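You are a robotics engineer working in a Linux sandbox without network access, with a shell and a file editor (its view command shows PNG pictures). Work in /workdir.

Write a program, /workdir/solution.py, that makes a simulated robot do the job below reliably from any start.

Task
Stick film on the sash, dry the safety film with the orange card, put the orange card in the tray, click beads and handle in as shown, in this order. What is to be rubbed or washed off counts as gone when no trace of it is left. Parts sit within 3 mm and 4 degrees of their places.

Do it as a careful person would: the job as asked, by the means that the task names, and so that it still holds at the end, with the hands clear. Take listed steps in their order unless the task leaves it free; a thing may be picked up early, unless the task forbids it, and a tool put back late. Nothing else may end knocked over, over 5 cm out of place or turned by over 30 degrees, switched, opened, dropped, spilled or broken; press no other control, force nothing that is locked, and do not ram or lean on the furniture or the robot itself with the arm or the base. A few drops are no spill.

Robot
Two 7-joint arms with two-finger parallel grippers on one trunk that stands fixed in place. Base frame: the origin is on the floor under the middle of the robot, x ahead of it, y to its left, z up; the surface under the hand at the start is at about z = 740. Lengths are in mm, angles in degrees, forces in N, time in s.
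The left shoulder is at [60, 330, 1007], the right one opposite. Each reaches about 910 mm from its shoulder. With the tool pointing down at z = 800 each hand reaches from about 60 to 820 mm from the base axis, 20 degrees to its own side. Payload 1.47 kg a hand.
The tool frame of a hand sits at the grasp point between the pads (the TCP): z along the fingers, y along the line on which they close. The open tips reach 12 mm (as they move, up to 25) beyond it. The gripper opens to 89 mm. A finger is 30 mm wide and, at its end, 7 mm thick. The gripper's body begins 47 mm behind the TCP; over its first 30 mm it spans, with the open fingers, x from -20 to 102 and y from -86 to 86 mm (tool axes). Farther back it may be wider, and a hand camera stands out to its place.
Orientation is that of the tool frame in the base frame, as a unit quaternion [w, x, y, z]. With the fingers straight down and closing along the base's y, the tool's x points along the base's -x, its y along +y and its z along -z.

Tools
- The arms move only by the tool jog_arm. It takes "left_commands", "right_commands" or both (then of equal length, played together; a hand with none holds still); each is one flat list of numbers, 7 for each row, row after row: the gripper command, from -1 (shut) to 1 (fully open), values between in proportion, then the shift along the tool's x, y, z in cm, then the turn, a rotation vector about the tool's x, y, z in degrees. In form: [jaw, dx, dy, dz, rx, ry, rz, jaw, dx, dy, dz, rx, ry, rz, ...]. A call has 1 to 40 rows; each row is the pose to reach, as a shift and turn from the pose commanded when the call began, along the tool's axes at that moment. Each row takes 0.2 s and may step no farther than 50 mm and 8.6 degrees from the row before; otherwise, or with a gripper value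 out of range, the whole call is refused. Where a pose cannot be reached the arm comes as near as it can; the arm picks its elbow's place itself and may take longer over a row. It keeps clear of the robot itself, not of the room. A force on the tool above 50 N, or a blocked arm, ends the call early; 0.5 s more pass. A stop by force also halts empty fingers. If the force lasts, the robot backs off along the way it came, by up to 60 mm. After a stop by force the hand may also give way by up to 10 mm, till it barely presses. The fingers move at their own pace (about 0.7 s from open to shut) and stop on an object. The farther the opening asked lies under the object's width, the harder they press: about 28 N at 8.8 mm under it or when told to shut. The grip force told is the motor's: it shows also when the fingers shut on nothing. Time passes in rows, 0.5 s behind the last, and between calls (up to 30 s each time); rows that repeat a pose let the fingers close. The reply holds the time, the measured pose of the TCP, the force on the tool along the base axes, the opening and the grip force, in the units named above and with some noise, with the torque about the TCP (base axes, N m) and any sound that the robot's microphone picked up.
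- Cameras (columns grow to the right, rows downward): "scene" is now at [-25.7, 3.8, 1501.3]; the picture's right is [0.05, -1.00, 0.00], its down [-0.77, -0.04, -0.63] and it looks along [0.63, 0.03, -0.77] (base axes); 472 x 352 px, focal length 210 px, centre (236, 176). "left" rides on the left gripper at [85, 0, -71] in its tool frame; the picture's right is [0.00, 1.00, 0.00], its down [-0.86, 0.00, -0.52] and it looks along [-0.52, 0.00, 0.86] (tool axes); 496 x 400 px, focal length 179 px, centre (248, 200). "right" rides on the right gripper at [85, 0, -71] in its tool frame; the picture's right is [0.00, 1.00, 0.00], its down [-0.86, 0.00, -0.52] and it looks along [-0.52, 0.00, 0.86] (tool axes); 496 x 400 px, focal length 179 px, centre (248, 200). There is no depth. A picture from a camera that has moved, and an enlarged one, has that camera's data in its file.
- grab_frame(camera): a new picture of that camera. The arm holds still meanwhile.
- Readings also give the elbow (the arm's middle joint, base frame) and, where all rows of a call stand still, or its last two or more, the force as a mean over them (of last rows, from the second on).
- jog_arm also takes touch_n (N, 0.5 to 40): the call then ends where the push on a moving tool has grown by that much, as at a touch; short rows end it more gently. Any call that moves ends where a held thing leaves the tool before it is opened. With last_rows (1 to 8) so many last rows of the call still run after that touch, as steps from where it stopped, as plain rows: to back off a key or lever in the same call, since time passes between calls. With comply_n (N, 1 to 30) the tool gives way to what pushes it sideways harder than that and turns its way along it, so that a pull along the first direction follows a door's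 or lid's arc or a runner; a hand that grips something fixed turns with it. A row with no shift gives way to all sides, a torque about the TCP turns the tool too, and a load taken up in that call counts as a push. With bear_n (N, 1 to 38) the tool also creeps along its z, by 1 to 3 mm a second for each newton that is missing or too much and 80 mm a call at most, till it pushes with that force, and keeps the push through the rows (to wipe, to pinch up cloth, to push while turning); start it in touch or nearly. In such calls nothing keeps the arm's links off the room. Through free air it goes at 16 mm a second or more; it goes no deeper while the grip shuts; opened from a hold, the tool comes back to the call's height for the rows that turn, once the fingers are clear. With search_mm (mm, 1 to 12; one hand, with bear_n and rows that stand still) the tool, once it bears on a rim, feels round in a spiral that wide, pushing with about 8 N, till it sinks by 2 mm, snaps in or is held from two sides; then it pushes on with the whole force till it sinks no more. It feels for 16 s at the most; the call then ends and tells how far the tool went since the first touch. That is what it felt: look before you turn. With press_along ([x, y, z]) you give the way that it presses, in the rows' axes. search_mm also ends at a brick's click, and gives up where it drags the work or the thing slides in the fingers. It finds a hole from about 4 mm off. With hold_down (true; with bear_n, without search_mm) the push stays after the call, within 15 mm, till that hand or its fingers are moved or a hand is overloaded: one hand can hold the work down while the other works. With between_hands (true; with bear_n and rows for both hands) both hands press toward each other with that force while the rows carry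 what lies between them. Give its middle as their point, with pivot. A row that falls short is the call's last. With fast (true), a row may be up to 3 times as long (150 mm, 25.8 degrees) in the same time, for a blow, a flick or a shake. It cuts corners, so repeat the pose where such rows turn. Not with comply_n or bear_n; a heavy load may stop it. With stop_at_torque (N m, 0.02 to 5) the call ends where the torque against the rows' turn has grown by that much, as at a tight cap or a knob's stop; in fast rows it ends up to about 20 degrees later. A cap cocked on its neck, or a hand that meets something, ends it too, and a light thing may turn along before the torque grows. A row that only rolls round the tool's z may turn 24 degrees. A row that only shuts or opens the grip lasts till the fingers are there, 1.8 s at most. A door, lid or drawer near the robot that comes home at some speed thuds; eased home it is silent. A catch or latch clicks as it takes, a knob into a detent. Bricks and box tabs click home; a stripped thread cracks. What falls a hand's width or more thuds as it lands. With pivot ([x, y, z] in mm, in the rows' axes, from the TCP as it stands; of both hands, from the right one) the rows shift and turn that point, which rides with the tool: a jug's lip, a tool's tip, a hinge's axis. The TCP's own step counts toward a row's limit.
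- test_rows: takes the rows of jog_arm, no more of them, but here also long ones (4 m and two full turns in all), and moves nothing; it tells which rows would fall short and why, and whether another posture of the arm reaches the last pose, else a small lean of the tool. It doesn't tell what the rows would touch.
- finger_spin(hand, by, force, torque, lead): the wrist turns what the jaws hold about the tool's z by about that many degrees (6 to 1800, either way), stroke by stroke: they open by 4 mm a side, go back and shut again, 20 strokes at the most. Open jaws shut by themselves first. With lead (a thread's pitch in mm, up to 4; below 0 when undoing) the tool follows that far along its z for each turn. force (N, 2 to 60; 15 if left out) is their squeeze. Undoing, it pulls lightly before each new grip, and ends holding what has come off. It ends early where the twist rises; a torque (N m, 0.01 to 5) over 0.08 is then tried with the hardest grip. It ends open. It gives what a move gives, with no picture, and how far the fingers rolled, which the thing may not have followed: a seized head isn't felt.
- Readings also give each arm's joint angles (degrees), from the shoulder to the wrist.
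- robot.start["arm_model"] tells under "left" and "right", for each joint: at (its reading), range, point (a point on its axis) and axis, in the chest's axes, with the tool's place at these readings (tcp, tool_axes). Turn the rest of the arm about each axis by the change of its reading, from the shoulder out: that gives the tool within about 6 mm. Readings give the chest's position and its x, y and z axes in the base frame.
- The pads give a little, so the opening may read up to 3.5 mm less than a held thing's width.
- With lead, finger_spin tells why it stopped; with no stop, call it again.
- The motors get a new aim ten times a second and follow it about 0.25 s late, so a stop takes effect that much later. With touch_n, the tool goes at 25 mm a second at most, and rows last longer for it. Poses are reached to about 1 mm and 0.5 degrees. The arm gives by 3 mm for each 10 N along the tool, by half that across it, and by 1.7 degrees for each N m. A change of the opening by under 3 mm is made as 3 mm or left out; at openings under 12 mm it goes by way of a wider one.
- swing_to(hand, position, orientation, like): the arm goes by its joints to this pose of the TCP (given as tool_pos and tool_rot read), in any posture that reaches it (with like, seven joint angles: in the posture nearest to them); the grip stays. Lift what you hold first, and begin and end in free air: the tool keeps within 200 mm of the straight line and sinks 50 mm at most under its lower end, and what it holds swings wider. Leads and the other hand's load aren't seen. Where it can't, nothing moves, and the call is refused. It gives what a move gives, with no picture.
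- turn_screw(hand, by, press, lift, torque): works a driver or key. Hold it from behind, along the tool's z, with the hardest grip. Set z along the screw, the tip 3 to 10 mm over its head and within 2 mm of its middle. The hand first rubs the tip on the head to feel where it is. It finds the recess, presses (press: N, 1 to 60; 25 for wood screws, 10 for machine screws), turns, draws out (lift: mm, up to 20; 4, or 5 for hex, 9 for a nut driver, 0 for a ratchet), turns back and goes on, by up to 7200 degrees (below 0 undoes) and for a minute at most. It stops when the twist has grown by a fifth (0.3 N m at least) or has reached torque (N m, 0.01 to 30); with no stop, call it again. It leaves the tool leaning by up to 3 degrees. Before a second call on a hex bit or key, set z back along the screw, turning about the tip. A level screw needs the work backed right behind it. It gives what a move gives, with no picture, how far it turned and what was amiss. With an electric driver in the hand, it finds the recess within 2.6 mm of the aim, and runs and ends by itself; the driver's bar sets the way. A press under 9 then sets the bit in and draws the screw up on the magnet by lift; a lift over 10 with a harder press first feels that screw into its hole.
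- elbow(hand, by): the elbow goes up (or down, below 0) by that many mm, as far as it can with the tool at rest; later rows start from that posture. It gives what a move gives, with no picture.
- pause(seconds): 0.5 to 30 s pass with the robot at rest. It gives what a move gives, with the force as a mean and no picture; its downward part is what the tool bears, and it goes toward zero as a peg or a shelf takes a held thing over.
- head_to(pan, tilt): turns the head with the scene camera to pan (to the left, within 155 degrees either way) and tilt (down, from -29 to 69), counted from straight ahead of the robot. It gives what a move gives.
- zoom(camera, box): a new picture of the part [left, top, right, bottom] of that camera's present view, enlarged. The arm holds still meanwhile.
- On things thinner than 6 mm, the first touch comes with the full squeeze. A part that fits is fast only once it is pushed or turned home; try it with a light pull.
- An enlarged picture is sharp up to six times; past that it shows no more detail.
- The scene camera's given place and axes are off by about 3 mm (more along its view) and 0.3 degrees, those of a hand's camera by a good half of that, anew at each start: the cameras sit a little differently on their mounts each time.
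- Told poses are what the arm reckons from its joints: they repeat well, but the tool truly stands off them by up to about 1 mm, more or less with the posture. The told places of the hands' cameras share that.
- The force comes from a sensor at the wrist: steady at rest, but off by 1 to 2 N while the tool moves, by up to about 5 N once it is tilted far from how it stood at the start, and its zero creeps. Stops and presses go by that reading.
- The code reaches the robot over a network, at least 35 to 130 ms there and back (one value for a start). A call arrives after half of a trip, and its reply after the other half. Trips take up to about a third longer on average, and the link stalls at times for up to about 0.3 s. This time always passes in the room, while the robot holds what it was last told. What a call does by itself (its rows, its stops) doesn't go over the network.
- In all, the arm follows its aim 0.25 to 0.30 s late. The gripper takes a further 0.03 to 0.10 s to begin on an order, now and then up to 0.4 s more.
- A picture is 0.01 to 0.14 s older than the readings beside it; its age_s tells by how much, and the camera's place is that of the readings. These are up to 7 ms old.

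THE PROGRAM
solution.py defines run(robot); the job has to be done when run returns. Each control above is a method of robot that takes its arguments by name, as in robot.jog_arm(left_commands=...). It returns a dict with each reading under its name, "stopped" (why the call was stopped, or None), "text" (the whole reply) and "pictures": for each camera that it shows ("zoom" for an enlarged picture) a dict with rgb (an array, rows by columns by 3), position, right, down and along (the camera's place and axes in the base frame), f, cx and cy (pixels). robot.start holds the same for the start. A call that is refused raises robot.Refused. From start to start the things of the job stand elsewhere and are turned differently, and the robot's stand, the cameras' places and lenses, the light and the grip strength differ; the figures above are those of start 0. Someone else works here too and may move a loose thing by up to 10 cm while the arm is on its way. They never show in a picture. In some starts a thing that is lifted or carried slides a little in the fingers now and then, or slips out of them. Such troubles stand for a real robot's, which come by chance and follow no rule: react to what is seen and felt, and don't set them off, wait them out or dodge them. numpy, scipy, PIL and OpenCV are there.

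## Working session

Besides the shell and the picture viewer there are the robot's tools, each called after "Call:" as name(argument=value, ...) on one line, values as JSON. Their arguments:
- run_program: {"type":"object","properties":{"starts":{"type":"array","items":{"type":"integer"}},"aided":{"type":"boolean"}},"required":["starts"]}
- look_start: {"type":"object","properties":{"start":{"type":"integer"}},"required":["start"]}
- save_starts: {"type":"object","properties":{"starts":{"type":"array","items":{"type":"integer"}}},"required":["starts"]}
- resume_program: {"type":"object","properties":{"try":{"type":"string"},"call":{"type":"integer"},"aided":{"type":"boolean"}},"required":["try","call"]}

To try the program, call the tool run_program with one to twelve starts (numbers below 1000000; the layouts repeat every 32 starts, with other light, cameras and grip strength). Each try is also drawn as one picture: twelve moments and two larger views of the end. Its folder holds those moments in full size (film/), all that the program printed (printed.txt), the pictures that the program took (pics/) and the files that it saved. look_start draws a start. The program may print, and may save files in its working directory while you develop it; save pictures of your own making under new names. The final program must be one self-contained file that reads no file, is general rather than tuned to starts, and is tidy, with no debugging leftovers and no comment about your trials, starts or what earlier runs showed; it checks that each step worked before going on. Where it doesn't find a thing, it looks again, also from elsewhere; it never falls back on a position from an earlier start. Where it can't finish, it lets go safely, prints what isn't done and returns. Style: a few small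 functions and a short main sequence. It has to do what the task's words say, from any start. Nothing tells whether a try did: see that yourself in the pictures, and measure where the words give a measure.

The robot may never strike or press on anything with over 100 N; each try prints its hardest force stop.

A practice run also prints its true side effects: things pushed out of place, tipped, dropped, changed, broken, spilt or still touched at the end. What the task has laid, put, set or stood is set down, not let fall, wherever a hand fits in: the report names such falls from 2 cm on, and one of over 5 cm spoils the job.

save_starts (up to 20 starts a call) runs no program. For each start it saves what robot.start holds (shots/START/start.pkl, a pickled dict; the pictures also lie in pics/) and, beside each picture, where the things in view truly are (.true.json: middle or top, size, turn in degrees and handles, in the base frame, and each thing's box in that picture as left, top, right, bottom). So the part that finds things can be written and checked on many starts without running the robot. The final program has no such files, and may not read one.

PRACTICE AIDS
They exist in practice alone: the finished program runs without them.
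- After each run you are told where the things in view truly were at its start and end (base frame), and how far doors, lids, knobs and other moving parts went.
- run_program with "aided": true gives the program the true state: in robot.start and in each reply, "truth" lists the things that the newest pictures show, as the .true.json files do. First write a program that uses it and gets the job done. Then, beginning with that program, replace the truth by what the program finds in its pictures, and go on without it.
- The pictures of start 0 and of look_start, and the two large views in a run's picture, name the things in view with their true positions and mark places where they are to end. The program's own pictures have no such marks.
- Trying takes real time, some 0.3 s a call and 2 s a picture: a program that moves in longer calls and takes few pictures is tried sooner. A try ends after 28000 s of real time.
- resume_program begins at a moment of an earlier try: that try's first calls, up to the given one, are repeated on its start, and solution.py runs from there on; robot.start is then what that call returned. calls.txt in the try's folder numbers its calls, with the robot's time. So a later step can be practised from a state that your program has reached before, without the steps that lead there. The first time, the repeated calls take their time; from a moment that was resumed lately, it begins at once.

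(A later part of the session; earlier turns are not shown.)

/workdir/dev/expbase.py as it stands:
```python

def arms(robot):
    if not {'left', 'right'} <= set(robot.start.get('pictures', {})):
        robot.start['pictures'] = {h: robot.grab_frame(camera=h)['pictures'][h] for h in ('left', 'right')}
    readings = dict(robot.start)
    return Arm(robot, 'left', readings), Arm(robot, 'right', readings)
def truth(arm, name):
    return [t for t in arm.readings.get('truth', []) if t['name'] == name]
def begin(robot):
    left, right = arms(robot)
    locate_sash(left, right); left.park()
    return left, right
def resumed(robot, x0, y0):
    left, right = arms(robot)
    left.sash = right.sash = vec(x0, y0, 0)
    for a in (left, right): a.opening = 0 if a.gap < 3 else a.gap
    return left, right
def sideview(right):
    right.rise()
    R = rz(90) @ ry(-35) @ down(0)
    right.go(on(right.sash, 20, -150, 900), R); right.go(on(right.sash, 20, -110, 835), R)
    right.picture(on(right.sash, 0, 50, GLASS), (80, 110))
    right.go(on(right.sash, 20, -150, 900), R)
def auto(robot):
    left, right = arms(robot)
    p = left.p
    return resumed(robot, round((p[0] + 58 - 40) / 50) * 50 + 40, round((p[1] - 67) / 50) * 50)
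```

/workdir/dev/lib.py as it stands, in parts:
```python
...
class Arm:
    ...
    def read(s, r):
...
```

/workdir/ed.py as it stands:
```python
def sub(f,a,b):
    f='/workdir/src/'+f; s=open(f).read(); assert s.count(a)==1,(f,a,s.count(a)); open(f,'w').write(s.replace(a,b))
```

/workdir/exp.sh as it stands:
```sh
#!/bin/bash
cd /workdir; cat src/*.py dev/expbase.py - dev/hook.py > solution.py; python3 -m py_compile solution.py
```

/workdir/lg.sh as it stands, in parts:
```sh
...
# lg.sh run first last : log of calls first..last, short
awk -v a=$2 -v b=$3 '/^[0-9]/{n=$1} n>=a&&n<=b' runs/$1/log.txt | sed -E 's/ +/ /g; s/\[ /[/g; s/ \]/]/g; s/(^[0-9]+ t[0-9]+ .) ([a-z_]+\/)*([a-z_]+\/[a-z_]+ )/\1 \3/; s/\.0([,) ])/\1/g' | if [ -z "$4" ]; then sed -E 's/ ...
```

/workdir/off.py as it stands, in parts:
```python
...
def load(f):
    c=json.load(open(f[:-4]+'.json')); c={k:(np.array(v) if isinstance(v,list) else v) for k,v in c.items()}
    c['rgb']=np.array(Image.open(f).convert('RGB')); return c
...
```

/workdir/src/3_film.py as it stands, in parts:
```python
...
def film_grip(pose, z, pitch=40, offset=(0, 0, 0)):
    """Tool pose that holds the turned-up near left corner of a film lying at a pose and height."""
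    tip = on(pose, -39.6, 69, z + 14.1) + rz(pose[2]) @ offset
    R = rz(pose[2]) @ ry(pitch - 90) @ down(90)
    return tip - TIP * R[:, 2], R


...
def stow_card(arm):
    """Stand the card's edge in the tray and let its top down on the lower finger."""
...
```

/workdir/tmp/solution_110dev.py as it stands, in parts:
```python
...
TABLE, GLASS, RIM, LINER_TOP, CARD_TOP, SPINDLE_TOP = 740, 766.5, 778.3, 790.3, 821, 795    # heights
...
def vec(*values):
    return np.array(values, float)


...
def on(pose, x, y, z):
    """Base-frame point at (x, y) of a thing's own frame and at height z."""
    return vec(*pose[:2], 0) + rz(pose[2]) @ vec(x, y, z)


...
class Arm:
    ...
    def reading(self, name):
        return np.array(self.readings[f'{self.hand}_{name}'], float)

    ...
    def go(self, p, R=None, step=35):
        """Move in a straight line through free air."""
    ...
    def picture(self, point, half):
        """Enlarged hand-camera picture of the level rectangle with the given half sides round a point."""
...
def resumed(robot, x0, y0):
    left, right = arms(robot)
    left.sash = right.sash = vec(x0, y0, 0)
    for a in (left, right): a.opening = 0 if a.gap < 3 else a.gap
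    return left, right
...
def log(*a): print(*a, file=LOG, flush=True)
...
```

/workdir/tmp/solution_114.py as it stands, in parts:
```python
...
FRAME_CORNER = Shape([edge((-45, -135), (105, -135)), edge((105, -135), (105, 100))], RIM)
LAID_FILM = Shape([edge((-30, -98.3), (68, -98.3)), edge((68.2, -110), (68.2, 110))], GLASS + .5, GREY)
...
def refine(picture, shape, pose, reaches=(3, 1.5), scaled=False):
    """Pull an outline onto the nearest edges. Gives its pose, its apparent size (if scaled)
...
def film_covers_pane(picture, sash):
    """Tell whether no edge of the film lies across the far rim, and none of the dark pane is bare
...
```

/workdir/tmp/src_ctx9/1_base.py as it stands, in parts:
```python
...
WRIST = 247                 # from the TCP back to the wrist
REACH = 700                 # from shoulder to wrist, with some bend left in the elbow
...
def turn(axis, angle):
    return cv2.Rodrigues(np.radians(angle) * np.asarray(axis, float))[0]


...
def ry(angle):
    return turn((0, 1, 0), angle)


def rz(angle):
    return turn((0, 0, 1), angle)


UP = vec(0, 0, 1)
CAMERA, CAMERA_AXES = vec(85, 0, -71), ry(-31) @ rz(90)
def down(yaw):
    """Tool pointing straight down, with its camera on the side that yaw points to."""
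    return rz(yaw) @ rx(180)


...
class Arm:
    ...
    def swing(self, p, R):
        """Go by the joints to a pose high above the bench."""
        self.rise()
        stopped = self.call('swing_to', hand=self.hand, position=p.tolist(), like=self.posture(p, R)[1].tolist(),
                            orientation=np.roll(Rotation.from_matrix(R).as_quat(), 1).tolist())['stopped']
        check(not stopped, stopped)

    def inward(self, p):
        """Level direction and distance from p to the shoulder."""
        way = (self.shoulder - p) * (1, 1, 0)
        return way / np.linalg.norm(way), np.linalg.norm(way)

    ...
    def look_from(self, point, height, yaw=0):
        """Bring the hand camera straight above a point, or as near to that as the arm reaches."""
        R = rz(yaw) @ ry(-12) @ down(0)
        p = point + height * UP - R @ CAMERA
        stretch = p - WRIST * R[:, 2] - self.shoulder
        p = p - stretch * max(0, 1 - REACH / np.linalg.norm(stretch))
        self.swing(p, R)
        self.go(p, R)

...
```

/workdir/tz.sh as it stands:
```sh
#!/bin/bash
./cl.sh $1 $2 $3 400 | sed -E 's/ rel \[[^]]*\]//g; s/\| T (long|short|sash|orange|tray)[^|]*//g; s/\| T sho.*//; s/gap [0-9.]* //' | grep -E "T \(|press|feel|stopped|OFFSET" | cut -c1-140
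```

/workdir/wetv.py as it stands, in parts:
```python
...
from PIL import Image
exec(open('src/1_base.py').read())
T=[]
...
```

View /workdir/tmp/m.png

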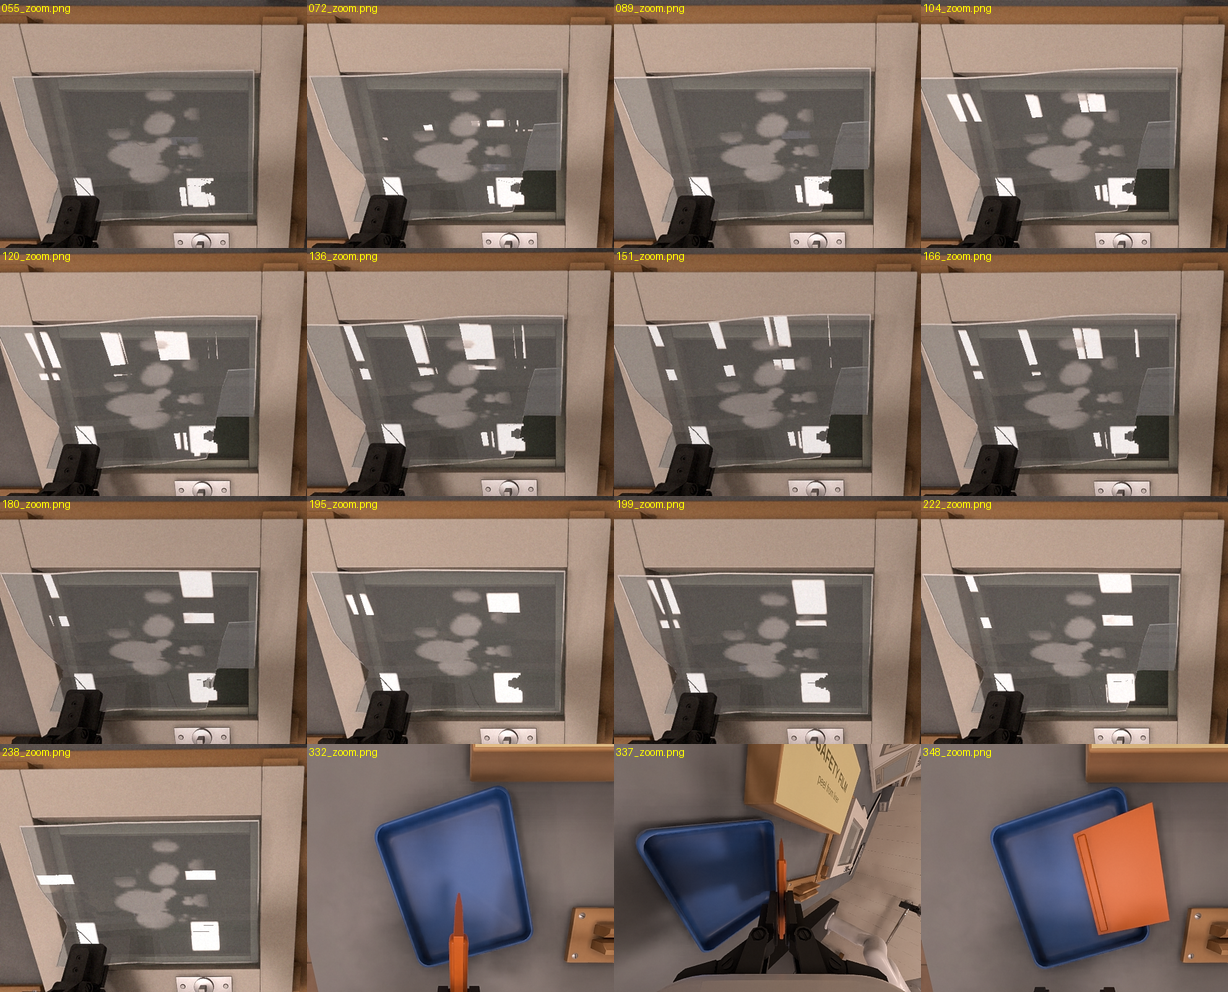

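View /workdir/tmp/m2.png

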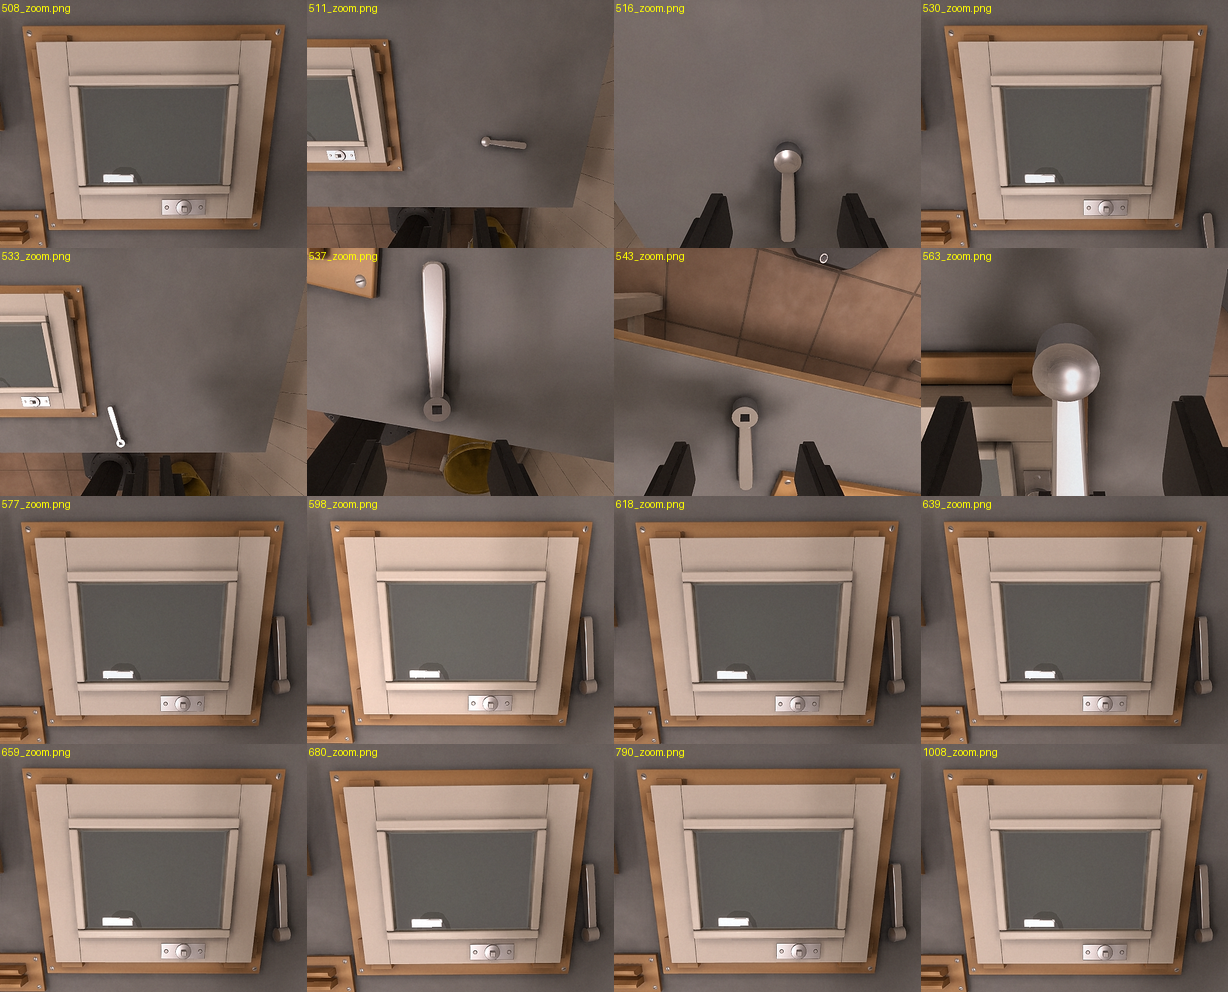

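```bash
cd /workdir && grep -h "At [0-9]* s" runs/*/printed.txt | sed -E 's/At [0-9]+ s: //' | cut -c1-70 | sort | uniq -c | sort -rn | head -30; grep -l "left hand): the held" runs/*/printed.txt; sed -n 254,306p runs/114_start28/calls.txt | tr '\n' ';'
./exp.sh <<'E'
def run(robot):
    left, right = resumed(robot, 540, -50)
    left.opening = 0
    stow_card(left)
E
```

```text
     42 the bead did not click in.
     35 the bead is not to be seen.
     29 stopped (right hand): the held thing left the tool; the commanded pose
     14 the bead is not between the fingers.
     13 the handle is not between the fingers.
     11 the bead is no longer where it was seen.
      8 stopped in row 4 (right hand): the held thing left the tool; the comma
      7 the fingers met nothing.
      6 the handle is not to be seen.
      5 stopped in row 1 (right hand): the held thing left the tool; the comma
      4 the left hand met the end of the part.
      4 a part lies loose on the sash.
      4 a corner of the film rests on the frame.
      3 the sash is not where the head camera saw it.
      3 the sash is not where it was seen.
      3 the card is not between the fingers.
      2 the handle did not click in.
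      2 the film does not lie flat.
      2 swing_to was refused: it found no way there; nothing moved.
      2 stopped in row 3 (right hand): the held thing left the tool; the comma
      2 stopped in row 1 (right hand): the force on the tool passed its limit 
      1 the left hand missed the part.
      1 the left arm falls short.
      1 the card does not lie in the tray.
      1 the bead landed on the frame.
      1 stopped in row 2 (right hand): the held thing left the tool; the comma
runs/006_start0/printed.txt
runs/008_start0/printed.txt
runs/055_start101/printed.txt
runs/055_start73/printed.txt
254 463.4 s zoom;255 466.0 s swing_to;256 468.3 s swing_to;257 469.8 s jog_arm;258 469.8 s zoom;259 471.4 s swing_to;260 472.2 s jog_arm;261 472.2 s zoom;262 473.2 s jog_arm;263 475.7 s swing_to;264 476.9 s jog_arm;265 479.2 s jog_arm;266 480.4 s jog_arm;267 482.6 s jog_arm;268 485.2 s swing_to;269 486.4 s jog_arm;270 488.4 s jog_arm;271 493.4 s jog_arm;272 494.3 s jog_arm;273 495.1 s jog_arm;274 496.8 s jog_arm;275 498.9 s jog_arm;276 503.9 s jog_arm;277 504.8 s jog_arm;278 505.6 s jog_arm;279 506.5 s jog_arm;280 507.4 s jog_arm;281 509.3 s swing_to;282 510.0 s jog_arm;283 510.1 s zoom;284 511.8 s swing_to;285 512.6 s jog_arm;286 512.6 s zoom;287 514.4 s swing_to;288 515.1 s jog_arm;289 515.2 s zoom;290 516.0 s jog_arm;291 516.7 s jog_arm;292 518.7 s swing_to;293 519.9 s jog_arm;294 519.9 s zoom;295 521.6 s jog_arm;296 522.8 s jog_arm;297 525.1 s jog_arm;298 526.3 s jog_arm;299 527.2 s jog_arm;300 528.2 s jog_arm;301 529.0 s jog_arm;302 530.3 s jog_arm;303 531.8 s swing_to;304 532.6 s jog_arm;305 532.6 s zoom;306 534.4 s jog_arm;
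```

Call:
resume_program(try="114_start28", call=283, aided=true)

```text
start 28: the program ran to its end; ended at 539 s after 24 calls; force stops 0; side effects: none; picture: runs/115_start28/film.png
truly, at the start (base frame, mm): safety film middle [594.0, 260.0, 790.0], turned -90.0 degrees; orange card middle [413.0, 185.0, 785.0], turned -90.0 degrees; tray top [459.0, 375.0, 744.0], turned -74.0 degrees; long bead middle [735.0, -361.0, 745.0], turned -32.0 degrees; short bead middle [434.0, -321.0, 745.0], turned -174.0 degrees; long bead middle [471.0, -448.0, 745.0], turned -12.0 degrees; short bead middle [684.0, -212.0, 745.0], turned -3.0 degrees; sash handle middle [533.0, -510.0, 749.0], turned 1.0 degrees; small sash middle [540.0, -50.0, 773.0], turned -90.0 degrees; drip tray middle [459.0, 375.0, 751.0], turned -74.0 degrees
truly, at the end (base frame, mm): safety film middle [541.0, -49.0, 767.0], turned -89.0 degrees; orange card middle [474.0, 331.0, 759.0], turned -164.0 degrees; tray top [459.0, 375.0, 744.0], turned -74.0 degrees; long bead middle [735.0, -361.0, 745.0], turned -32.0 degrees; short bead middle [434.0, -321.0, 745.0], turned -174.0 degrees; long bead middle [471.0, -448.0, 745.0], turned -12.0 degrees; short bead middle [684.0, -212.0, 745.0], turned -3.0 degrees; sash handle middle [533.0, -510.0, 749.0], turned 1.0 degrees; drip tray middle [459.0, 375.0, 751.0], turned -74.0 degrees
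GAVE UP the card does not lie in the tray
```

```bash
cd /workdir && cut -c1-190 runs/115_start28/log.txt; grep -H "left hand): the held" runs/055_start{101,73}/printed.txt | cut -c1-200; grep -B3 -A14 "stow_card/feel" runs/110_start*/log.txt | head -0; for f in runs/110_start*/log.txt; do grep -A1 "stow_card/feel" $f | cut -c1-100| head -1; grep "T orange" $f | tail -3 | head -2; done | head -40
```

```text
1 t518 l stow_card/survey/look_down/look_from/swing  [ 431.7  250.5 1072.4] F [1 1 0] gap 7.9 q [ 13 -29   0 130  -3  67  14]  
      T safety film (541.0, -49.0, 767.0) -89.0 0 (766.0, 767.0) rel [ 43. 299. 322.]
      T orange card (440.0, 250.0, 1028.0) 180.0 11 (983.0, 1073.0) rel [-1.  0. 45.]
      T tray (459.0, 375.0, 744.0) -74.0 None () rel [ -42. -125.  327.]
      T long bead (735.0, -361.0, 745.0) -32.0 90 (740.0, 751.0) rel [228. 611. 385.]
      T short bead (434.0, -321.0, 745.0) -174.0 90 (740.0, 751.0) rel [-66. 571. 322.]
      T long bead (471.0, -448.0, 745.0) -12.0 90 (740.0, 751.0) rel [-30. 698. 330.]
      T short bead (684.0, -212.0, 745.0) -3.0 90 (740.0, 751.0) rel [178. 462. 374.]
      T sash handle (533.0, -510.0, 749.0) 1.0 0 (740.0, 758.0) rel [ 31. 760. 339.]
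2 t519 l look_down/look_from/go  [ 431.9  248.9 1073.3] F [1 1 0] gap 7.9 q [ 13 -29   1 130  -3  67  14]  
      T orange card (440.0, 248.0, 1029.0) 180.0 11 (984.0, 1074.0) rel [-1.  1. 45.]
3 t519 l stow_card/survey/look_down/picture  [ 431.9  248.9 1073.3] F [1 1 0] gap 7.9 q [ 13 -29   1 130  -3  67  14]  
      match 0.88 [462. 374.  15.] 761
4 t521 l stow_card/inspect/look_down/look_from/swing  [393.8 373.8 903.6] F [1 0 0] gap 7.9 q [  3 -31 -12 160  -8  39  -2]  
      T orange card (403.0, 374.0, 859.0) 180.0 11 (814.0, 904.0) rel [-0. -0. 46.]
5 t522 l look_down/look_from/go  [393.9 373.9 904.3] F [1 0 0] gap 7.9 q [  4 -31 -13 159  -7  39  -3]  
      T orange card (403.0, 373.0, 860.0) 180.0 11 (815.0, 905.0) rel [-0.  1. 45.]
6 t522 l stow_card/inspect/look_down/picture  [393.9 373.9 904.3] F [1 0 0] gap 7.9 q [  4 -31 -13 159  -7  39  -3]  
      match 0.78 [462. 376.  17.] 761
      refine [461.35 376.12  15.97] 1.0 0.95
7 t522 l swing/rise/go  [392.9 373.7 934.2] F [1 0 0] gap 7.9 q [  3 -34 -12 156  -7  46  -3]  
      T orange card (402.0, 373.0, 889.0) 180.0 11 (844.0, 934.0) rel [-0.  0. 46.]
8 t523 l swing/rise/go  [393.3 373.7 934.2] F [1 0 0] gap 7.9 q [  3 -34 -12 156  -7  46  -3]  
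9 t525 l stow_card/swing  [459.7 382.6 910.5] F [1 0 0] gap 7.9 q [ -4   1 -27 134  50  71 -43]  
      T orange card (470.0, 344.0, 876.0) -164.0 48 (848.0, 903.0) rel [-1.  1. 53.]
10 t526 l stow_card/go  [459.7 382.  834.9] F [1 0 0] gap 7.9 q [ -5  12 -25 135  58  67 -55]  
      T orange card (470.0, 343.0, 800.0) -164.0 48 (773.0, 827.0) rel [-1.  1. 53.]
11 t526 l stow_card/picture  [459.7 382.  834.9] F [1 0 0] gap 7.9 q [ -5  12 -25 135  58  67 -55]  
      match 0.79 [461.3 376.1  14. ] 761
12 t528 l stow_card/feel {'t': 2} [459.6 381.7 821.4] F [1 1 0] gap 7.9 q [ -5  14 -25 135  60  66 -56]  TOUCH
      T orange card (470.0, 342.0, 788.0) -165.0 51 (762.0, 814.0) rel [-1.  3. 53.]
13 t529 l stow_card/grip  [459.7 381.8 821.3] F [1 1 0] gap 25.9 q [ -5  14 -25 135  60  66 -56]  
      T orange card (469.0, 345.0, 783.0) -164.0 56 (759.0, 806.0) rel [-1. -3. 54.]
14 t532 l stow_card/go  [458.1 385.  786.6] F [1 0 0] gap 25.9 q [ -2  16 -24 136  59  56 -56]  
      T orange card (474.0, 331.0, 759.0) -164.0 110 (743.0, 775.0) rel [ 1. 25. 57.]
15 t533 l stow_card/go  [456.9 393.6 779.1] F [1 0 0] gap 25.9 q [  3  14 -24 138  53  46 -48]  
16 t534 l stow_card/go  [455.  400.5 776.7] F [1 1 0] gap 25.9 q [  5  12 -24 139  49  42 -44]  
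17 t535 l stow_card/go  [451.2 408.5 776.8] F [1 0 0] gap 25.9 q [  4  12 -25 139  48  42 -45]  
18 t536 l swing/rise/go  [451.5 408.2 806. ] F [1 1 0] gap 25.9 q [  5   7 -26 140  42  45 -38]  
19 t537 l swing/rise/go  [451.4 407.9 910.2] F [1 0 0] gap 25.9 q [  4  -8 -27 136  26  56 -22]  
20 t538 l stow_card/look_down/look_from/swing  [393.3 375.7 904. ] F [1 0 0] gap 25.9 q [  2 -31 -12 159  -6  39  -4]  
21 t539 l look_down/look_from/go  [392.4 376.8 903.9] F [1 0 0] gap 25.9 q [  2 -31 -11 160  -7  39  -3]  
22 t539 l stow_card/look_down/picture  [392.4 376.8 903.9] F [1 0 0] gap 25.9 q [  2 -31 -11 160  -7  39  -3]  
      match 0.47 [474.3 393.1  12. ] 748
      FAILED the card does not lie in the tray
runs/055_start101/printed.txt:GAVE UP stopped (left hand): the held thing left the tool; the commanded pose is now the measured one
runs/055_start73/printed.txt:GAVE UP stopped (left hand): the held thing left the tool; the commanded pose is now the measured one
158 t247 l stow_card/feel {'t': 2} [513.5 280.1 794.6] F [0 0 0] gap 7.8 q [ -3  24 -11 125  62  63 
      T orange card (512.0, 254.0, 765.0) -178.0 56 (741.0, 788.0) rel [-3. -4. 39.]
      T orange card (513.0, 249.0, 756.0) -177.0 71 (741.0, 772.0) rel [-2.  7. 47.]
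139 t230 l stow_card/feel {'t': 2} [557.6 289.3 791. ] F [0 0 0] gap 7.7 q [-12  36  -1 104  45  72 
      T orange card (554.0, 268.0, 765.0) 168.0 56 (741.0, 788.0) rel [ 1. -5. 33.]
      T orange card (553.0, 266.0, 760.0) 168.0 65 (741.0, 779.0) rel [-0.  3. 37.]
139 t231 l stow_card/feel {'t': 2} [487.2 425.4 790.2] F [ 0 -1  0] gap 7.6 q [-18  28 -15 119  53  
      T orange card (488.0, 403.0, 764.0) -173.0 57 (741.0, 788.0) rel [-2. -5. 34.]
      T orange card (489.0, 398.0, 759.0) -172.0 66 (741.0, 777.0) rel [-1.  5. 40.]
248 t360 l stow_card/feel {'t': 2} [467.3 375.3 790.5] F [0 0 0] gap 7.6 q [ -8  22 -20 130  59  67 
      T orange card (468.0, 353.0, 764.0) -169.0 57 (741.0, 788.0) rel [-2. -5. 34.]
      T orange card (469.0, 350.0, 759.0) -170.0 66 (741.0, 777.0) rel [-2.  5. 40.]
140 t215 l stow_card/feel {'t': 2} [497.8 368.8 796.2] F [0 0 0] gap 8.1 q [-17  33  -6 107  38  80 
      T orange card (486.0, 342.0, 765.0) 161.0 56 (741.0, 788.0) rel [-3. -4. 43.]
      T orange card (485.0, 339.0, 756.0) 161.0 71 (741.0, 771.0) rel [-3.  7. 46.]
139 t221 l stow_card/feel {'t': 2} [508.3 385.6 792.1] F [-1  1 -2] gap 7.9 q [-16  30 -10 114  49  
      T orange card (508.0, 362.0, 765.0) 179.0 56 (741.0, 788.0) rel [ 0. -4. 36.]
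      T orange card (507.0, 356.0, 758.0) 179.0 68 (741.0, 775.0) rel [-1.  6. 42.]
138 t212 l stow_card/feel {'t': 2} [458.1 348.7 793.4] F [0 0 0] gap 8.0 q [ -5  19 -20 132  59  66 
      T orange card (460.0, 322.0, 764.0) -173.0 57 (741.0, 787.0) rel [-1. -4. 40.]
      T orange card (461.0, 317.0, 757.0) -173.0 70 (741.0, 773.0) rel [-2.  8. 45.]
139 t214 l stow_card/feel {'t': 2} [491.2 488.8 794.1] F [ 0  0 -1] gap 7.6 q [-28  34 -12 107  46  
      T orange card (492.0, 463.0, 765.0) -175.0 56 (741.0, 788.0) rel [-1. -4. 39.]
      T orange card (493.0, 456.0, 756.0) -174.0 72 (741.0, 771.0) rel [-2.  8. 47.]
166 t269 l stow_card/feel {'t': 2} [533.2 444.1 792.4] F [0 0 0] gap 7.5 q [-23  35 -10 105  49  75 
      T orange card (533.0, 420.0, 765.0) -175.0 56 (741.0, 788.0) rel [-2. -4. 36.]
      T orange card (534.0, 417.0, 758.0) -175.0 67 (741.0, 776.0) rel [-3.  6. 42.]
139 t222 l stow_card/feel {'t': 2} [583.8 333.7 790.4] F [ 0  0 -1] gap 7.5 q [-18  41   1  95  42  
      T orange card (576.0, 312.0, 764.0) 170.0 57 (741.0, 787.0) rel [-3. -4. 35.]
      T orange card (576.0, 306.0, 758.0) 170.0 68 (741.0, 775.0) rel [-3.  6. 42.]
139 t229 l stow_card/feel {'t': 2} [508.1 385.3 790.3] F [0 0 0] gap 7.4 q [-16  30 -11 114  49  73 
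      T orange card (506.0, 363.0, 764.0) 179.0 57 (741.0, 788.0) rel [-2. -4. 34.]
      T orange card (506.0, 358.0, 758.0) 179.0 67 (741.0, 776.0) rel [-2.  6. 43.]
157 t249 l stow_card/feel {'t': 2} [582.2 331.1 794.8] F [0 0 0] gap 7.6 q [-18  40   1  96  43  75 
      T orange card (578.0, 304.0, 765.0) 169.0 56 (741.0, 788.0) rel [ 1. -4. 40.]
      T orange card (578.0, 301.0, 757.0) 170.0 69 (741.0, 774.0) rel [ 1.  7. 44.]
```

```bash
cd /workdir && ./exp.sh <<'E'
def run(robot):
    left, right = resumed(robot, 490, 0)
    log('q', left.reading('joint angles'), 'elbow', left.reading('elbow'), left.chain.limits.tolist())
    place = vec(*on(left.sash, -.2, -1.9, 0)[:2], left.sash[2] - .4)
    def test(p, R):
        shift = left.R.T @ (p - left.p) / 10
        spin = Rotation.from_matrix(left.R.T @ R).as_rotvec(degrees=True)
        c = [[-1, *shift * t, *spin * t] for t in np.arange(1, 21) / 20]
        log(robot.test_rows(left_commands=np.ravel(c).tolist())['text'][:900])
    test(*film_grip(place, GLASS, 15, (10, -110, 200)))
    test(*film_grip(place, GLASS, 30, (10, -110, 200)))
    try: left.go(*film_grip(place, GLASS, 15, (10, -110, 200)), step=15)
    except Failed: pass
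    log(left.readings['text'][:1500])
E
```

```text
(no output)
```

Call:
resume_program(try="114_start27", call=33, aided=true)

```text
start 27: the program ran to its end; ended at 65 s after 7 calls; force stops 0; side effects: sash film is still touched; picture: runs/116_start27/film.png
truly, at the start (base frame, mm): safety film middle [544.0, 310.0, 790.0], turned -90.0 degrees; orange card middle [363.0, 235.0, 785.0], turned -90.0 degrees; tray top [395.0, 389.0, 744.0], turned -116.0 degrees; long bead middle [403.0, -196.0, 745.0], turned 11.0 degrees; short bead middle [501.0, -448.0, 745.0], turned 44.0 degrees; long bead middle [586.0, -259.0, 745.0], turned 67.0 degrees; short bead middle [685.0, -388.0, 745.0], turned 18.0 degrees; sash handle middle [390.0, -287.0, 749.0], turned -173.0 degrees; drip tray middle [395.0, 389.0, 751.0], turned -116.0 degrees; small sash middle [490.0, 0.0, 773.0], turned -90.0 degrees
truly, at the end (base frame, mm): safety film middle [513.0, 74.0, 922.0], turned -110.0 degrees; orange card middle [363.0, 235.0, 785.0], turned -90.0 degrees; tray top [395.0, 389.0, 744.0], turned -116.0 degrees; long bead middle [403.0, -196.0, 745.0], turned 11.0 degrees; short bead middle [501.0, -448.0, 745.0], turned 44.0 degrees; long bead middle [586.0, -259.0, 745.0], turned 67.0 degrees; short bead middle [685.0, -388.0, 745.0], turned 18.0 degrees; sash handle middle [390.0, -287.0, 749.0], turned -173.0 degrees; small sash middle [490.0, 0.0, 773.0], turned -90.0 degrees; sash leaflet middle [786.0, -22.0, 873.0], turned -96.0 degrees; drip tray middle [395.0, 389.0, 751.0], turned -116.0 degrees
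```

```bash
cd /workdir && grep -v "  T " runs/116_start27/log.txt | cut -c1-900
```

```text
q [-38.8 -46.7  53.7 160.1 167.5  24.1 -42.8] elbow [ -63.1  177.  1231.1] [[-175.0, 175.0], [-116.0, 118.0], [-175.0, 175.0], [-3.0, 181.0], [-175.0, 175.0], [-95.0, 178.0], [-175.0, 175.0]]
left hand would fall short: row 12, 13, 14, 15, 16, 17, 18, 19, 20 (row 12: the arm would meet the robot's body; short by 17.0 mm and 0.0 degrees; another posture of the arm reaches the last pose)
every row is in reach
1 t64 l go  [459.  103.6 991.3] F [ 0  0 -1] gap 0.4 q [-40 -66  84 138 174  -3 -14]  
2 t65 l go  [458.9 103.6 991.2] F [ 0  0 -1] gap 0.4 q [-40 -66  84 138 174  -3 -14]  
3 t65 l go  [458.9 103.6 991.2] F [ 0  0 -1] gap 0.4 q [-40 -66  84 138 174  -3 -14]  
      FAILED the left arm falls short
time_s: 65.4
left_tool_pos: [458.9, 103.6, 991.2]
left_tool_rot: [0.429, 0.562, 0.562, 0.43]
left_contact_force: [0.3, -0.1, -1.2]
left_torque: [0.04, -0.13, 0.0]
left_finger_gap: 0.4
left_grasp_force: 23.7
left_joint angles: [-40.1, -65.6, 84.4, 138.4, 174.1, -2.9, -13.9]
left_elbow: [-108.9, 119.9, 1132.9]
left hand out of reach, approached as far as the arm can: row 1 (row 1: the arm would meet the robot's body; short by 15.0 mm and 0.0 degrees)
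right_tool_pos: [299.7, -449.9, 1050.4]
right_tool_rot: [0.0, 1.0, 0.001, 0.001]
right_contact_force: [-0.1, 0.0, 0.0]
right_torque: [-0.01, -0.01, 0.0]
right_finger_gap: 88.9
right_grasp_force: 0.0
right_joint angles: [-1.4, -44.7, -17.0, 138.4, -11.9, 85.0, -12.8]
right_elbow: [-111.0, -340.9, 1251.0]
left joints allow a turn about the tool's z of: [0.0, -190.0]
chest position: [0.0, 0.0, 1007.0]
chest axes: [[1.0, 0.0, 0.0], [0.0, 1.0, 0.0], [0.0, 0.0, 1.0]]
head pan, tilt: [0.0, 50.1]
```

```bash
cd /workdir && python3 - <<'E'
from ed import sub
sub('1_base.py','''        """Bring the hand camera straight above a point, or as near to that as the arm reaches."""
        R = rz(yaw) @ ry(-12) @ down(0)
        p = point + height * UP - R @ CAMERA
        stretch = p - WRIST * R[:, 2] - self.shoulder
        p = p - stretch * max(0, 1 - REACH / np.linalg.norm(stretch))
        self.swing(p, R)
''','''        """Bring the hand camera straight above a point, or leaned about that point as far as it takes to reach."""
        for angle in range(40):
            lean = turn(np.cross(UP, self.inward(point)[0]), angle)
            R = lean @ rz(yaw) @ ry(-12) @ down(0)
            p = point + height * lean @ UP - R @ CAMERA
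            if np.linalg.norm(p - WRIST * R[:, 2] - self.shoulder) < REACH:
                break
        self.swing(p, R)
''')
E
grep -n "def measure_sash" -A16 src/*.py | head -30; cat tmp/e_film.py; grep -h "go \|swing" runs/110_start*/log.txt | grep -E "peel_film|unroll" | head -0; ls runs | grep 110_ | tr '\n' ' '
```

```text
src/2_vis.py:150:def measure_sash(arm, rough):
src/2_vis.py-151-    """Look at the sash from two sides. That gives its pose and how the camera sits off its mount."""
src/2_vis.py-152-    equations, values, yaws = [], [], []
src/2_vis.py-153-    for yaw, height in ((0, 240), (-90 * arm.side, 290)):
src/2_vis.py-154-        picture = arm.look_down(on(rough, 0, 0, RIM), height, (135, 165), yaw)
src/2_vis.py-155-        pose, _ = search(picture, [FRAME], rough, (30, 30), rough[2] + np.arange(-4, 5), step=3)
src/2_vis.py-156-        check(pose is not None, 'the sash is not where it was seen')
src/2_vis.py-157-        pose, scale, _ = refine(picture, FRAME, pose, (6, 3, 1.5), scaled=True)
src/2_vis.py-158-        equations.append(np.c_[np.eye(3, 2), -arm.R])
src/2_vis.py-159-        values += [*pose[:2], height * (1 - 1 / scale)]
src/2_vis.py-160-        yaws.append(pose[2])
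src/2_vis.py-161-        rough = pose
src/2_vis.py-162-    solution = np.linalg.lstsq(np.vstack(equations), values, rcond=None)[0]
src/2_vis.py-163-    arm.sash, arm.camera_shift = vec(*solution[:2], np.mean(yaws)), arm.camera_shift + solution[2:]
src/2_vis.py-164-
src/2_vis.py-165-
src/2_vis.py-166-def survey(arm, name, shapes, yaws, ignore=()):
def run(robot):
    left, right = begin(robot)
    peel_film(left); lay_film(left, right); stick_film(left, right)
110_start144 110_start145 110_start146 110_start147 110_start148 110_start150 110_start152 110_start181 110_start183 110_start217 110_start54 110_start57 
```

```bash
cd /workdir && python3 - <<'E'
from ed import sub
sub('2_vis.py','''        values += [*pose[:2], height * (1 - 1 / scale)]
''','''        values += [*picture['position'] + (on(pose, 0, 0, RIM) - picture['position']) / scale - RIM * UP]
''')
E
./exp.sh < tmp/e_film.py
```

```text
(no output)
```

Call:
run_program(starts=[27,28,29], aided=true)

```text
start 27: the program ran to its end; ended at 63 s after 37 calls; force stops 0; side effects: sash film is still touched; picture: runs/117_start27/film.png
truly, at the start (base frame, mm): safety film middle [544.0, 310.0, 790.0], turned -90.0 degrees; orange card middle [363.0, 235.0, 785.0], turned -90.0 degrees; tray top [395.0, 389.0, 744.0], turned -116.0 degrees; long bead middle [403.0, -196.0, 745.0], turned 11.0 degrees; short bead middle [501.0, -448.0, 745.0], turned 44.0 degrees; long bead middle [586.0, -259.0, 745.0], turned 67.0 degrees; short bead middle [685.0, -388.0, 745.0], turned 18.0 degrees; sash handle middle [390.0, -287.0, 749.0], turned -173.0 degrees; drip tray middle [395.0, 389.0, 751.0], turned -116.0 degrees; small sash middle [490.0, 0.0, 773.0], turned -90.0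 degrees
truly, at the end (base frame, mm): safety film middle [518.0, 81.0, 926.0], turned -99.0 degrees; orange card middle [363.0, 235.0, 785.0], turned -90.0 degrees; tray top [395.0, 389.0, 744.0], turned -116.0 degrees; long bead middle [403.0, -196.0, 745.0], turned 11.0 degrees; short bead middle [501.0, -448.0, 745.0], turned 44.0 degrees; long bead middle [586.0, -259.0, 745.0], turned 67.0 degrees; short bead middle [685.0, -388.0, 745.0], turned 18.0 degrees; sash handle middle [390.0, -287.0, 749.0], turned -173.0 degrees; small sash middle [490.0, 0.0, 773.0], turned -90.0 degrees; drip tray middle [395.0, 389.0, 751.0], turned -116.0 degrees; sash leaflet middle [786.0, -22.0, 873.0], turned -96.0 degrees
GAVE UP the left arm falls short

start 28: the program ran to its end; ended at 158 s after 100 calls; force stops 0; side effects: none; picture: runs/117_start28/film.png
truly, at the start (base frame, mm): safety film middle [594.0, 260.0, 790.0], turned -90.0 degrees; orange card middle [413.0, 185.0, 785.0], turned -90.0 degrees; tray top [459.0, 375.0, 744.0], turned -74.0 degrees; long bead middle [735.0, -361.0, 745.0], turned -32.0 degrees; short bead middle [434.0, -321.0, 745.0], turned -174.0 degrees; long bead middle [471.0, -448.0, 745.0], turned -12.0 degrees; short bead middle [684.0, -212.0, 745.0], turned -3.0 degrees; sash handle middle [533.0, -510.0, 749.0], turned 1.0 degrees; small sash middle [540.0, -50.0, 773.0], turned -90.0 degrees; drip tray middle [459.0, 375.0, 751.0], turned -74.0 degrees
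truly, at the end (base frame, mm): safety film middle [540.0, -49.0, 767.0], turned -91.0 degrees; orange card middle [413.0, 185.0, 785.0], turned -90.0 degrees; tray top [459.0, 375.0, 744.0], turned -74.0 degrees; long bead middle [735.0, -361.0, 745.0], turned -32.0 degrees; short bead middle [434.0, -321.0, 745.0], turned -174.0 degrees; long bead middle [471.0, -448.0, 745.0], turned -12.0 degrees; short bead middle [684.0, -212.0, 745.0], turned -3.0 degrees; sash handle middle [533.0, -510.0, 749.0], turned 1.0 degrees; drip tray middle [459.0, 375.0, 751.0], turned -74.0 degrees

start 29: the program ran to its end; ended at 173 s after 101 calls; force stops 0; side effects: none; picture: runs/117_start29/film.png
truly, at the start (base frame, mm): safety film middle [744.0, 160.0, 790.0], turned -90.0 degrees; orange card middle [563.0, 85.0, 785.0], turned -90.0 degrees; tray top [583.0, 258.0, 744.0], turned -113.0 degrees; long bead middle [681.0, -446.0, 745.0], turned -99.0 degrees; short bead middle [531.0, -60.0, 745.0], turned -6.0 degrees; long bead middle [838.0, -452.0, 745.0], turned 78.0 degrees; short bead middle [568.0, -394.0, 745.0], turned -159.0 degrees; sash handle middle [591.0, -574.0, 749.0], turned -143.0 degrees
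truly, at the end (base frame, mm): safety film middle [691.0, -150.0, 767.0], turned -90.0 degrees; orange card middle [563.0, 85.0, 785.0], turned -90.0 degrees; tray top [583.0, 258.0, 744.0], turned -113.0 degrees; long bead middle [681.0, -446.0, 745.0], turned -99.0 degrees; short bead middle [531.0, -60.0, 745.0], turned -6.0 degrees; long bead middle [838.0, -452.0, 745.0], turned 78.0 degrees; short bead middle [568.0, -394.0, 745.0], turned -159.0 degrees; sash handle middle [591.0, -574.0, 749.0], turned -143.0 degrees
```

```bash
cd /workdir && for s in 27 28 29; do echo == $s; grep -E "peel_film|unroll|SHORT|OFFSET|FAILED|refine" runs/117_start$s/log.txt | sed -E 's/ F \[[^]]*\]//; s/gap [0-9.]* //' | cut -c1-130 | head -44; done
```

```text
== 27
      refine [488.97  -1.78  -0.03] 1.0053 1.0
      refine [490.02  -0.93  -0.02] 1.0044 1.0
      refine [489.08   0.64   0.14] 1.0053 1.0
      refine [490.36  -1.01   0.11] 1.0058 1.0
21 t30 l peel_film/find_film/survey/look_down/picture  [ 379.5  299.3 1072.7] q [ 10 -41  -2 138  -3  71   9]  
24 t33 l peel_film/find_film/inspect/look_down/picture  [492.1 309.3 933.3] q [  9 -13  -6 140  -3  41   5]  
      refine [559.58 309.32   0.18] 1.0 0.99
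      refine [543.33 309.44   0.08] 1.0 1.0
25 t34 l peel_film/grip  [492.1 309.2 933.4] q [  9 -13  -6 140  -3  41   5]  
26 t38 l peel_film/swing  [444.7 378.6 911.7] q [-34 -30  36 162 125  15 -24]  
27 t39 l peel_film/go  [456.1 378.  822.1] q [-65 -10  60 158 158  25 -66]  
28 t40 l peel_film/go  [483.6 378.  800. ] q [-70   8  59 151 172  24 -95]  
29 t42 l peel_film/go  [484.8 378.5 820.3] q [-71   1  63 151 166  21 -82]  
30 t42 l peel_film/go  [486.  378.5 819.8] q [-71   1  63 151 165  22 -82]  
31 t44 l peel_film/grip  [485.8 378.5 819.8] q [-71   1  63 151 165  22 -82]  
32 t52 l peel_film  [488.1 373.2 848.6] q [-63  -7  61 148 157  12 -66]  
33 t56 l peel_film/go  [485.5 328.4 930. ] q [-32 -22  42 150 140   4 -34]  
34 t58 l peel_film/go  [485.2 296.5 997.5] q [-39 -47  54 160 167  24 -42]  
35 t61 l lay_film/unroll_film/go  [457.6 110.1 991.3] q [-39 -65  83 140 175  -2 -16]  
36 t62 l lay_film/unroll_film/go  [457.6 110.  991.3] q [-39 -65  83 140 175  -2 -16]  
37 t63 l lay_film/unroll_film/go  [457.6 109.9 991.3] q [-39 -65  83 140 175  -2 -16]  
      FAILED the left arm falls short
== 28
      refine [538.5  -48.96   0.15] 0.9795 1.0
      refine [540.18 -50.05   0.11] 0.983 1.0
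      refine [542.88 -47.03   0.29] 0.9995 1.0
      refine [541.84 -49.22   0.29] 1.0 1.0
21 t30 l peel_film/find_film/survey/look_down/picture  [ 430.9  252.6 1073.1] q [ 13 -30   0 131  -2  67  14]  
24 t33 l peel_film/find_film/inspect/look_down/picture  [543.3 261.6 933.9] q [ 11  -2  -2 129  -3  41  11]  
      refine [610.98 261.84   0.31] 1.0 0.99
      refine [594.6  261.82   0.26] 1.0 1.0
25 t34 l peel_film/grip  [543.4 261.6 933.9] q [ 11  -2  -2 129  -3  41  11]  
26 t38 l peel_film/swing  [495.8 331.  912.2] q [-58 -34  69 153 128  19 -10]  
27 t39 l peel_film/go  [507.2 330.  821.6] q [-86 -41  98 151 149  32 -23]  
28 t40 l peel_film/go  [534.7 330.  800.6] q [-96 -45 107 146 151  34 -22]  
29 t41 l peel_film/go  [536.4 331.  819.6] q [-93 -43 103 146 148  32 -22]  
30 t42 l peel_film/go  [536.2 330.1 819.5] q [-93 -43 103 146 149  32 -22]  
31 t43 l peel_film/grip  [536.5 330.1 819.8] q [-93 -43 103 146 149  32 -21]  
32 t52 l peel_film  [539.5 323.9 849.2] q [-89 -37 101 142 135  18 -15]  
33 t56 l peel_film/go  [536.8 280.3 929.9] q [-64 -26  80 142 128   7 -10]  
34 t57 l peel_film/go  [536.2 248.6 996.8] q [-58 -59  78 149 162  24 -17]  
35 t62 l lay_film/unroll_film/go  [487.9 -90.1 988.1] q [-65 -65 109  94 152 -28  12]  
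36 t64 l lay_film/unroll_film/go  [487.7 -90.1 940.8] q [-65 -72 110  95 154 -26  17]  
37 t66 l lay_film/unroll_film/go  [485.5 -50.1 917.3] q [-62 -68 119 112 118 -24  56]  
38 t69 l lay_film/unroll_film/go  [485.  -17.6 885.7] q [-65 -58 127 125  90 -26  81]  
39 t70 l lay_film/unroll_film/go  [483.6   5.2 849.4] q [-68 -53 129 132  75 -24  94]  
40 t72 l lay_film/unroll_film/go  [483.3  15.6 818.6] q [-73 -48 133 134  69 -20  96]  
41 t73 l lay_film/unroll_film/go  [483.4  20.1 811.9] q [-75 -46 132 134  67 -16  94]  
42 t74 l lay_film/unroll_film/feel {'t': 2} [483.5  19.6 804. ] q [-77 -46 135 134  66 -18  96]  
      refine [539.72 -48.59   0.08] 1.0 1.0
      refine [539.56 -48.7   -0.64] 1.0 0.99
      FILM_OFFSET [-0.15 -0.11 -0.72]
      refine [540.03 -48.58   0.13] 1.0 1.0
      refine [540.1  -48.46  -0.41] 1.0 1.0
      FILM_OFFSET [ 0.07  0.12 -0.54]
== 29
      refine [ 687.4  -149.96    0.06] 0.9901 1.0
      refine [ 689.06 -151.42    0.03] 0.9921 1.0
      refine [ 690.09 -147.86    0.1 ] 0.9984 1.0
      refine [ 689.49 -148.99    0.11] 0.9975 1.0
21 t35 l peel_film/find_film/survey/look_down/picture  [ 580.2  151.3 1071.9] q [19  5  2 97 -4 67 22]  
24 t38 l peel_film/find_film/inspect/look_down/picture  [693.3 160.7 934.2] q [20 29 -5 87 -1 52 16]  
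      refine [759.41 162.62   0.2 ] 1.0 0.99
      refine [743.01 162.66   0.12] 1.0 1.0
25 t39 l peel_film/grip  [693.  160.8 934. ] q [20 29 -5 87 -1 52 16]  
26 t42 l peel_film/swing  [644.2 231.6 912.5] q [ 19  17   3 132  46 -24  60]  
27 t43 l peel_film/go  [656.7 231.  821.6] q [  9  33  10 130  30 -35  72]  
28 t45 l peel_film/go  [683.  231.8 800.3] q [  9  39   9 123  30 -35  71]  
29 t46 l peel_film/go  [684.9 231.5 818.9] q [ 10  36   8 123  32 -32  70]  
30 t47 l peel_film/go  [684.8 231.7 819.9] q [  9  36   9 124  30 -33  71]  
31 t48 l peel_film/grip  [684.9 231.7 820. ] q [  9  36   9 124  30 -33  71]  
32 t57 l peel_film  [687.9 225.7 850.2] q [ 33  32 -13 118  52 -17  56]  
33 t61 l peel_film/go  [685.5 182.  929.9] q [ 55  27 -33 117  63 -10  54]  
34 t62 l peel_film/go  [684.3 148.5 995.9] q [ 34  27  -5 123  38 -48  73]  
35 t69 l lay_film/unroll_film/go  [ 636.5 -190.   988.3] q [ 97  95 -94  81  55  24 132]  
36 t71 l lay_film/unroll_film/go  [ 635.1 -190.1  939.6] q [ 97  99 -93  81  55  23 137]  
37 t72 l lay_film/unroll_film/go  [ 633.8 -150.2  918.1] q [101  99 -86  90  59  14 131]  
38 t74 l lay_film/unroll_film/go  [ 632.5 -118.9  885.6] q [101  93 -78  95  63  10 122]  
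39 t76 l lay_film/unroll_film/go  [631.8 -95.2 849.7] q [ 99  85 -71  96  67   9 112]  
40 t78 l lay_film/unroll_film/go  [632.2 -84.4 818.8] q [ 96  80 -66  96  68  12 106]  
41 t79 l lay_film/unroll_film/go  [630.6 -80.6 811.9] q [ 94  77 -65  96  68  15 103]  
42 t80 l lay_film/unroll_film/feel {'t': 2} [632.1 -80.3 803.3] q [ 94  78 -64  95  68  14 103]  
      refine [ 688.99 -149.87    0.04] 1.0 1.0
      refine [ 689.95 -150.29   -0.73] 1.0 1.0
      FILM_OFFSET [ 0.96 -0.42 -0.77]
      refine [ 688.57 -149.42    0.07] 1.0 1.0
      refine [ 690.26 -149.84   -0.36] 1.0 1.0
      FILM_OFFSET [ 1.69 -0.41 -0.43]
```

```bash
cd /workdir && for f in runs/11[01]_start*/log.txt runs/10[5-9]_start*/log.txt; do [ -f $f ] || continue; a=$(grep -m1 "peel_film/swing" $f | sed -E 's/.*swing  //; s/ F .*q / /'); b=$(grep -m1 "unroll_film/go" $f | sed -E 's/.*go  //; s/ F .*q / /'); [ -n "$a" ] && echo "$a | $b"; done | sort | awk '{k=substr($0,2,2) substr($0,8,2)} !s[k]++'; cat > tmp/off28.py <<'E'
import sys, json, numpy as np, cv2
sys.path.insert(0,'/workdir/tmp')
exec(open('/workdir/tmp/solution_114.py').read())
from PIL import Image
for n in (55,72,89,104,120,136,151,166,180,195,197,199,222,236,238):
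    f=f'/workdir/runs/114_start28/pics/{n:03d}_zoom'
    j=json.load(open(f+'.json')); j={k:np.array(v) if isinstance(v,list) else v for k,v in j.items()}
    j['rgb']=np.array(Image.open(f+'.png').convert('RGB'))
    j['position']=j['position']+vec(0,0,5)
    sash = refine(j, FRAME_CORNER, vec(540,-49,0), (5, 3, 1.5))[0]
    film, _, fit = refine(j, LAID_FILM, sash + (-2, 2, 0), (8, 3, 1.5))
    print(n,(film-sash).round(2),round(fit,2),film_covers_pane(j,sash))
E
python3 tmp/off28.py
```

```text
[495.3 331.9 912.2] [-58 -33  68 153 127  18 -11]   | [486.4 -90.9 987.3] [-64 -64 110  95 149 -28  14]  
[545.3 429.7 912.1] [-20   3  -7 152 -45 -30 113]   | [535.    8.4 988. ] [ 41  28  20 122  66 -68  57]  
[545.8 330.9 911.9] [ 10  -1 -10 159   1 -28  90]   | [534.9 -90.5 986.8] [ 63  41   2  96  81 -63  45]  
[546.  379.6 911.7] [  1   0 -15 157 -21 -29 100]   | [538.7 -41.8 986.9] [ 56  35   8 108  75 -65  51]  
[547.2 430.1 911.4] [-14   4 -13 152 -45 -30 113]   | [538.5   8.1 987. ] [ 40  29  20 121  66 -68  56]  
[594.6 278.9 912.1] [  4   8   9 147  25 -26  75]   | [ 586.  -141.5  987.4] [ 57  56  10  66  82 -63  28]  
[594.9 429.8 912.8] [-40  10  19 144 -35 -25 106]   | [588.1   7.7 987.9] [ 30  35  28 112  61 -68  50]  
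[595.3 330.2 911.9] [ -9   7  10 149   3 -26  87]   | [586.9 -91.4 985. ] [ 51  47  13  86  75 -64  39]  
[595.6 280.8 911.9] [  3   8  10 147  26 -26  74]   | [ 587.6 -140.5  986.6] [ 56  56  11  65  82 -64  27]  
[595.9 431.2 912.5] [-40  10  18 143 -38 -25 108]   | [585.7   8.  987.4] [ 28  35  30 114  60 -69  50]  
[597.  328.4 912.5] [-11   7  12 149   5 -26  85]   | [588.7 -93.7 986.2] [ 51  47  13  85  75 -64  38]  
[643.9 330.5 912. ] [-16  14  20 138  16 -23  74]   | [636.9 -91.1 987.6] [ 43  53  21  74  71 -63  30]  
[644.4 328.1 912.1] [-15  14  19 138  15 -23  75]   | [635.4 -93.2 987.9] [ 44  53  20  75  71 -62  31]  
55 [ 0.87  3.1  -1.01] 0.7 False
72 [ 0.77  3.51 -1.13] 0.62 False
89 [ 0.94  2.6  -1.33] 0.59 False
104 [ 0.66  2.49 -1.36] 0.59 False
120 [ 0.22  2.45 -1.44] 0.68 False
136 [ 1.21  2.37 -1.32] 0.66 False
151 [ 1.27  2.56 -1.75] 0.51 False
166 [-0.76  2.68 -1.51] 0.59 False
180 [ 2.96  0.36 -0.42] 0.86 False
195 [ 3.29  0.3  -0.47] 0.87 True
197 [-2.24  0.09 -0.51] 0.85 True
199 [ 0.63 -0.25 -0.53] 0.86 True
222 [ 1.43 -0.65 -0.41] 0.87 False
236 [ 4.07 -0.04  0.48] 1.0 True
238 [ 0.78 -0.57  0.34] 0.97 True
```

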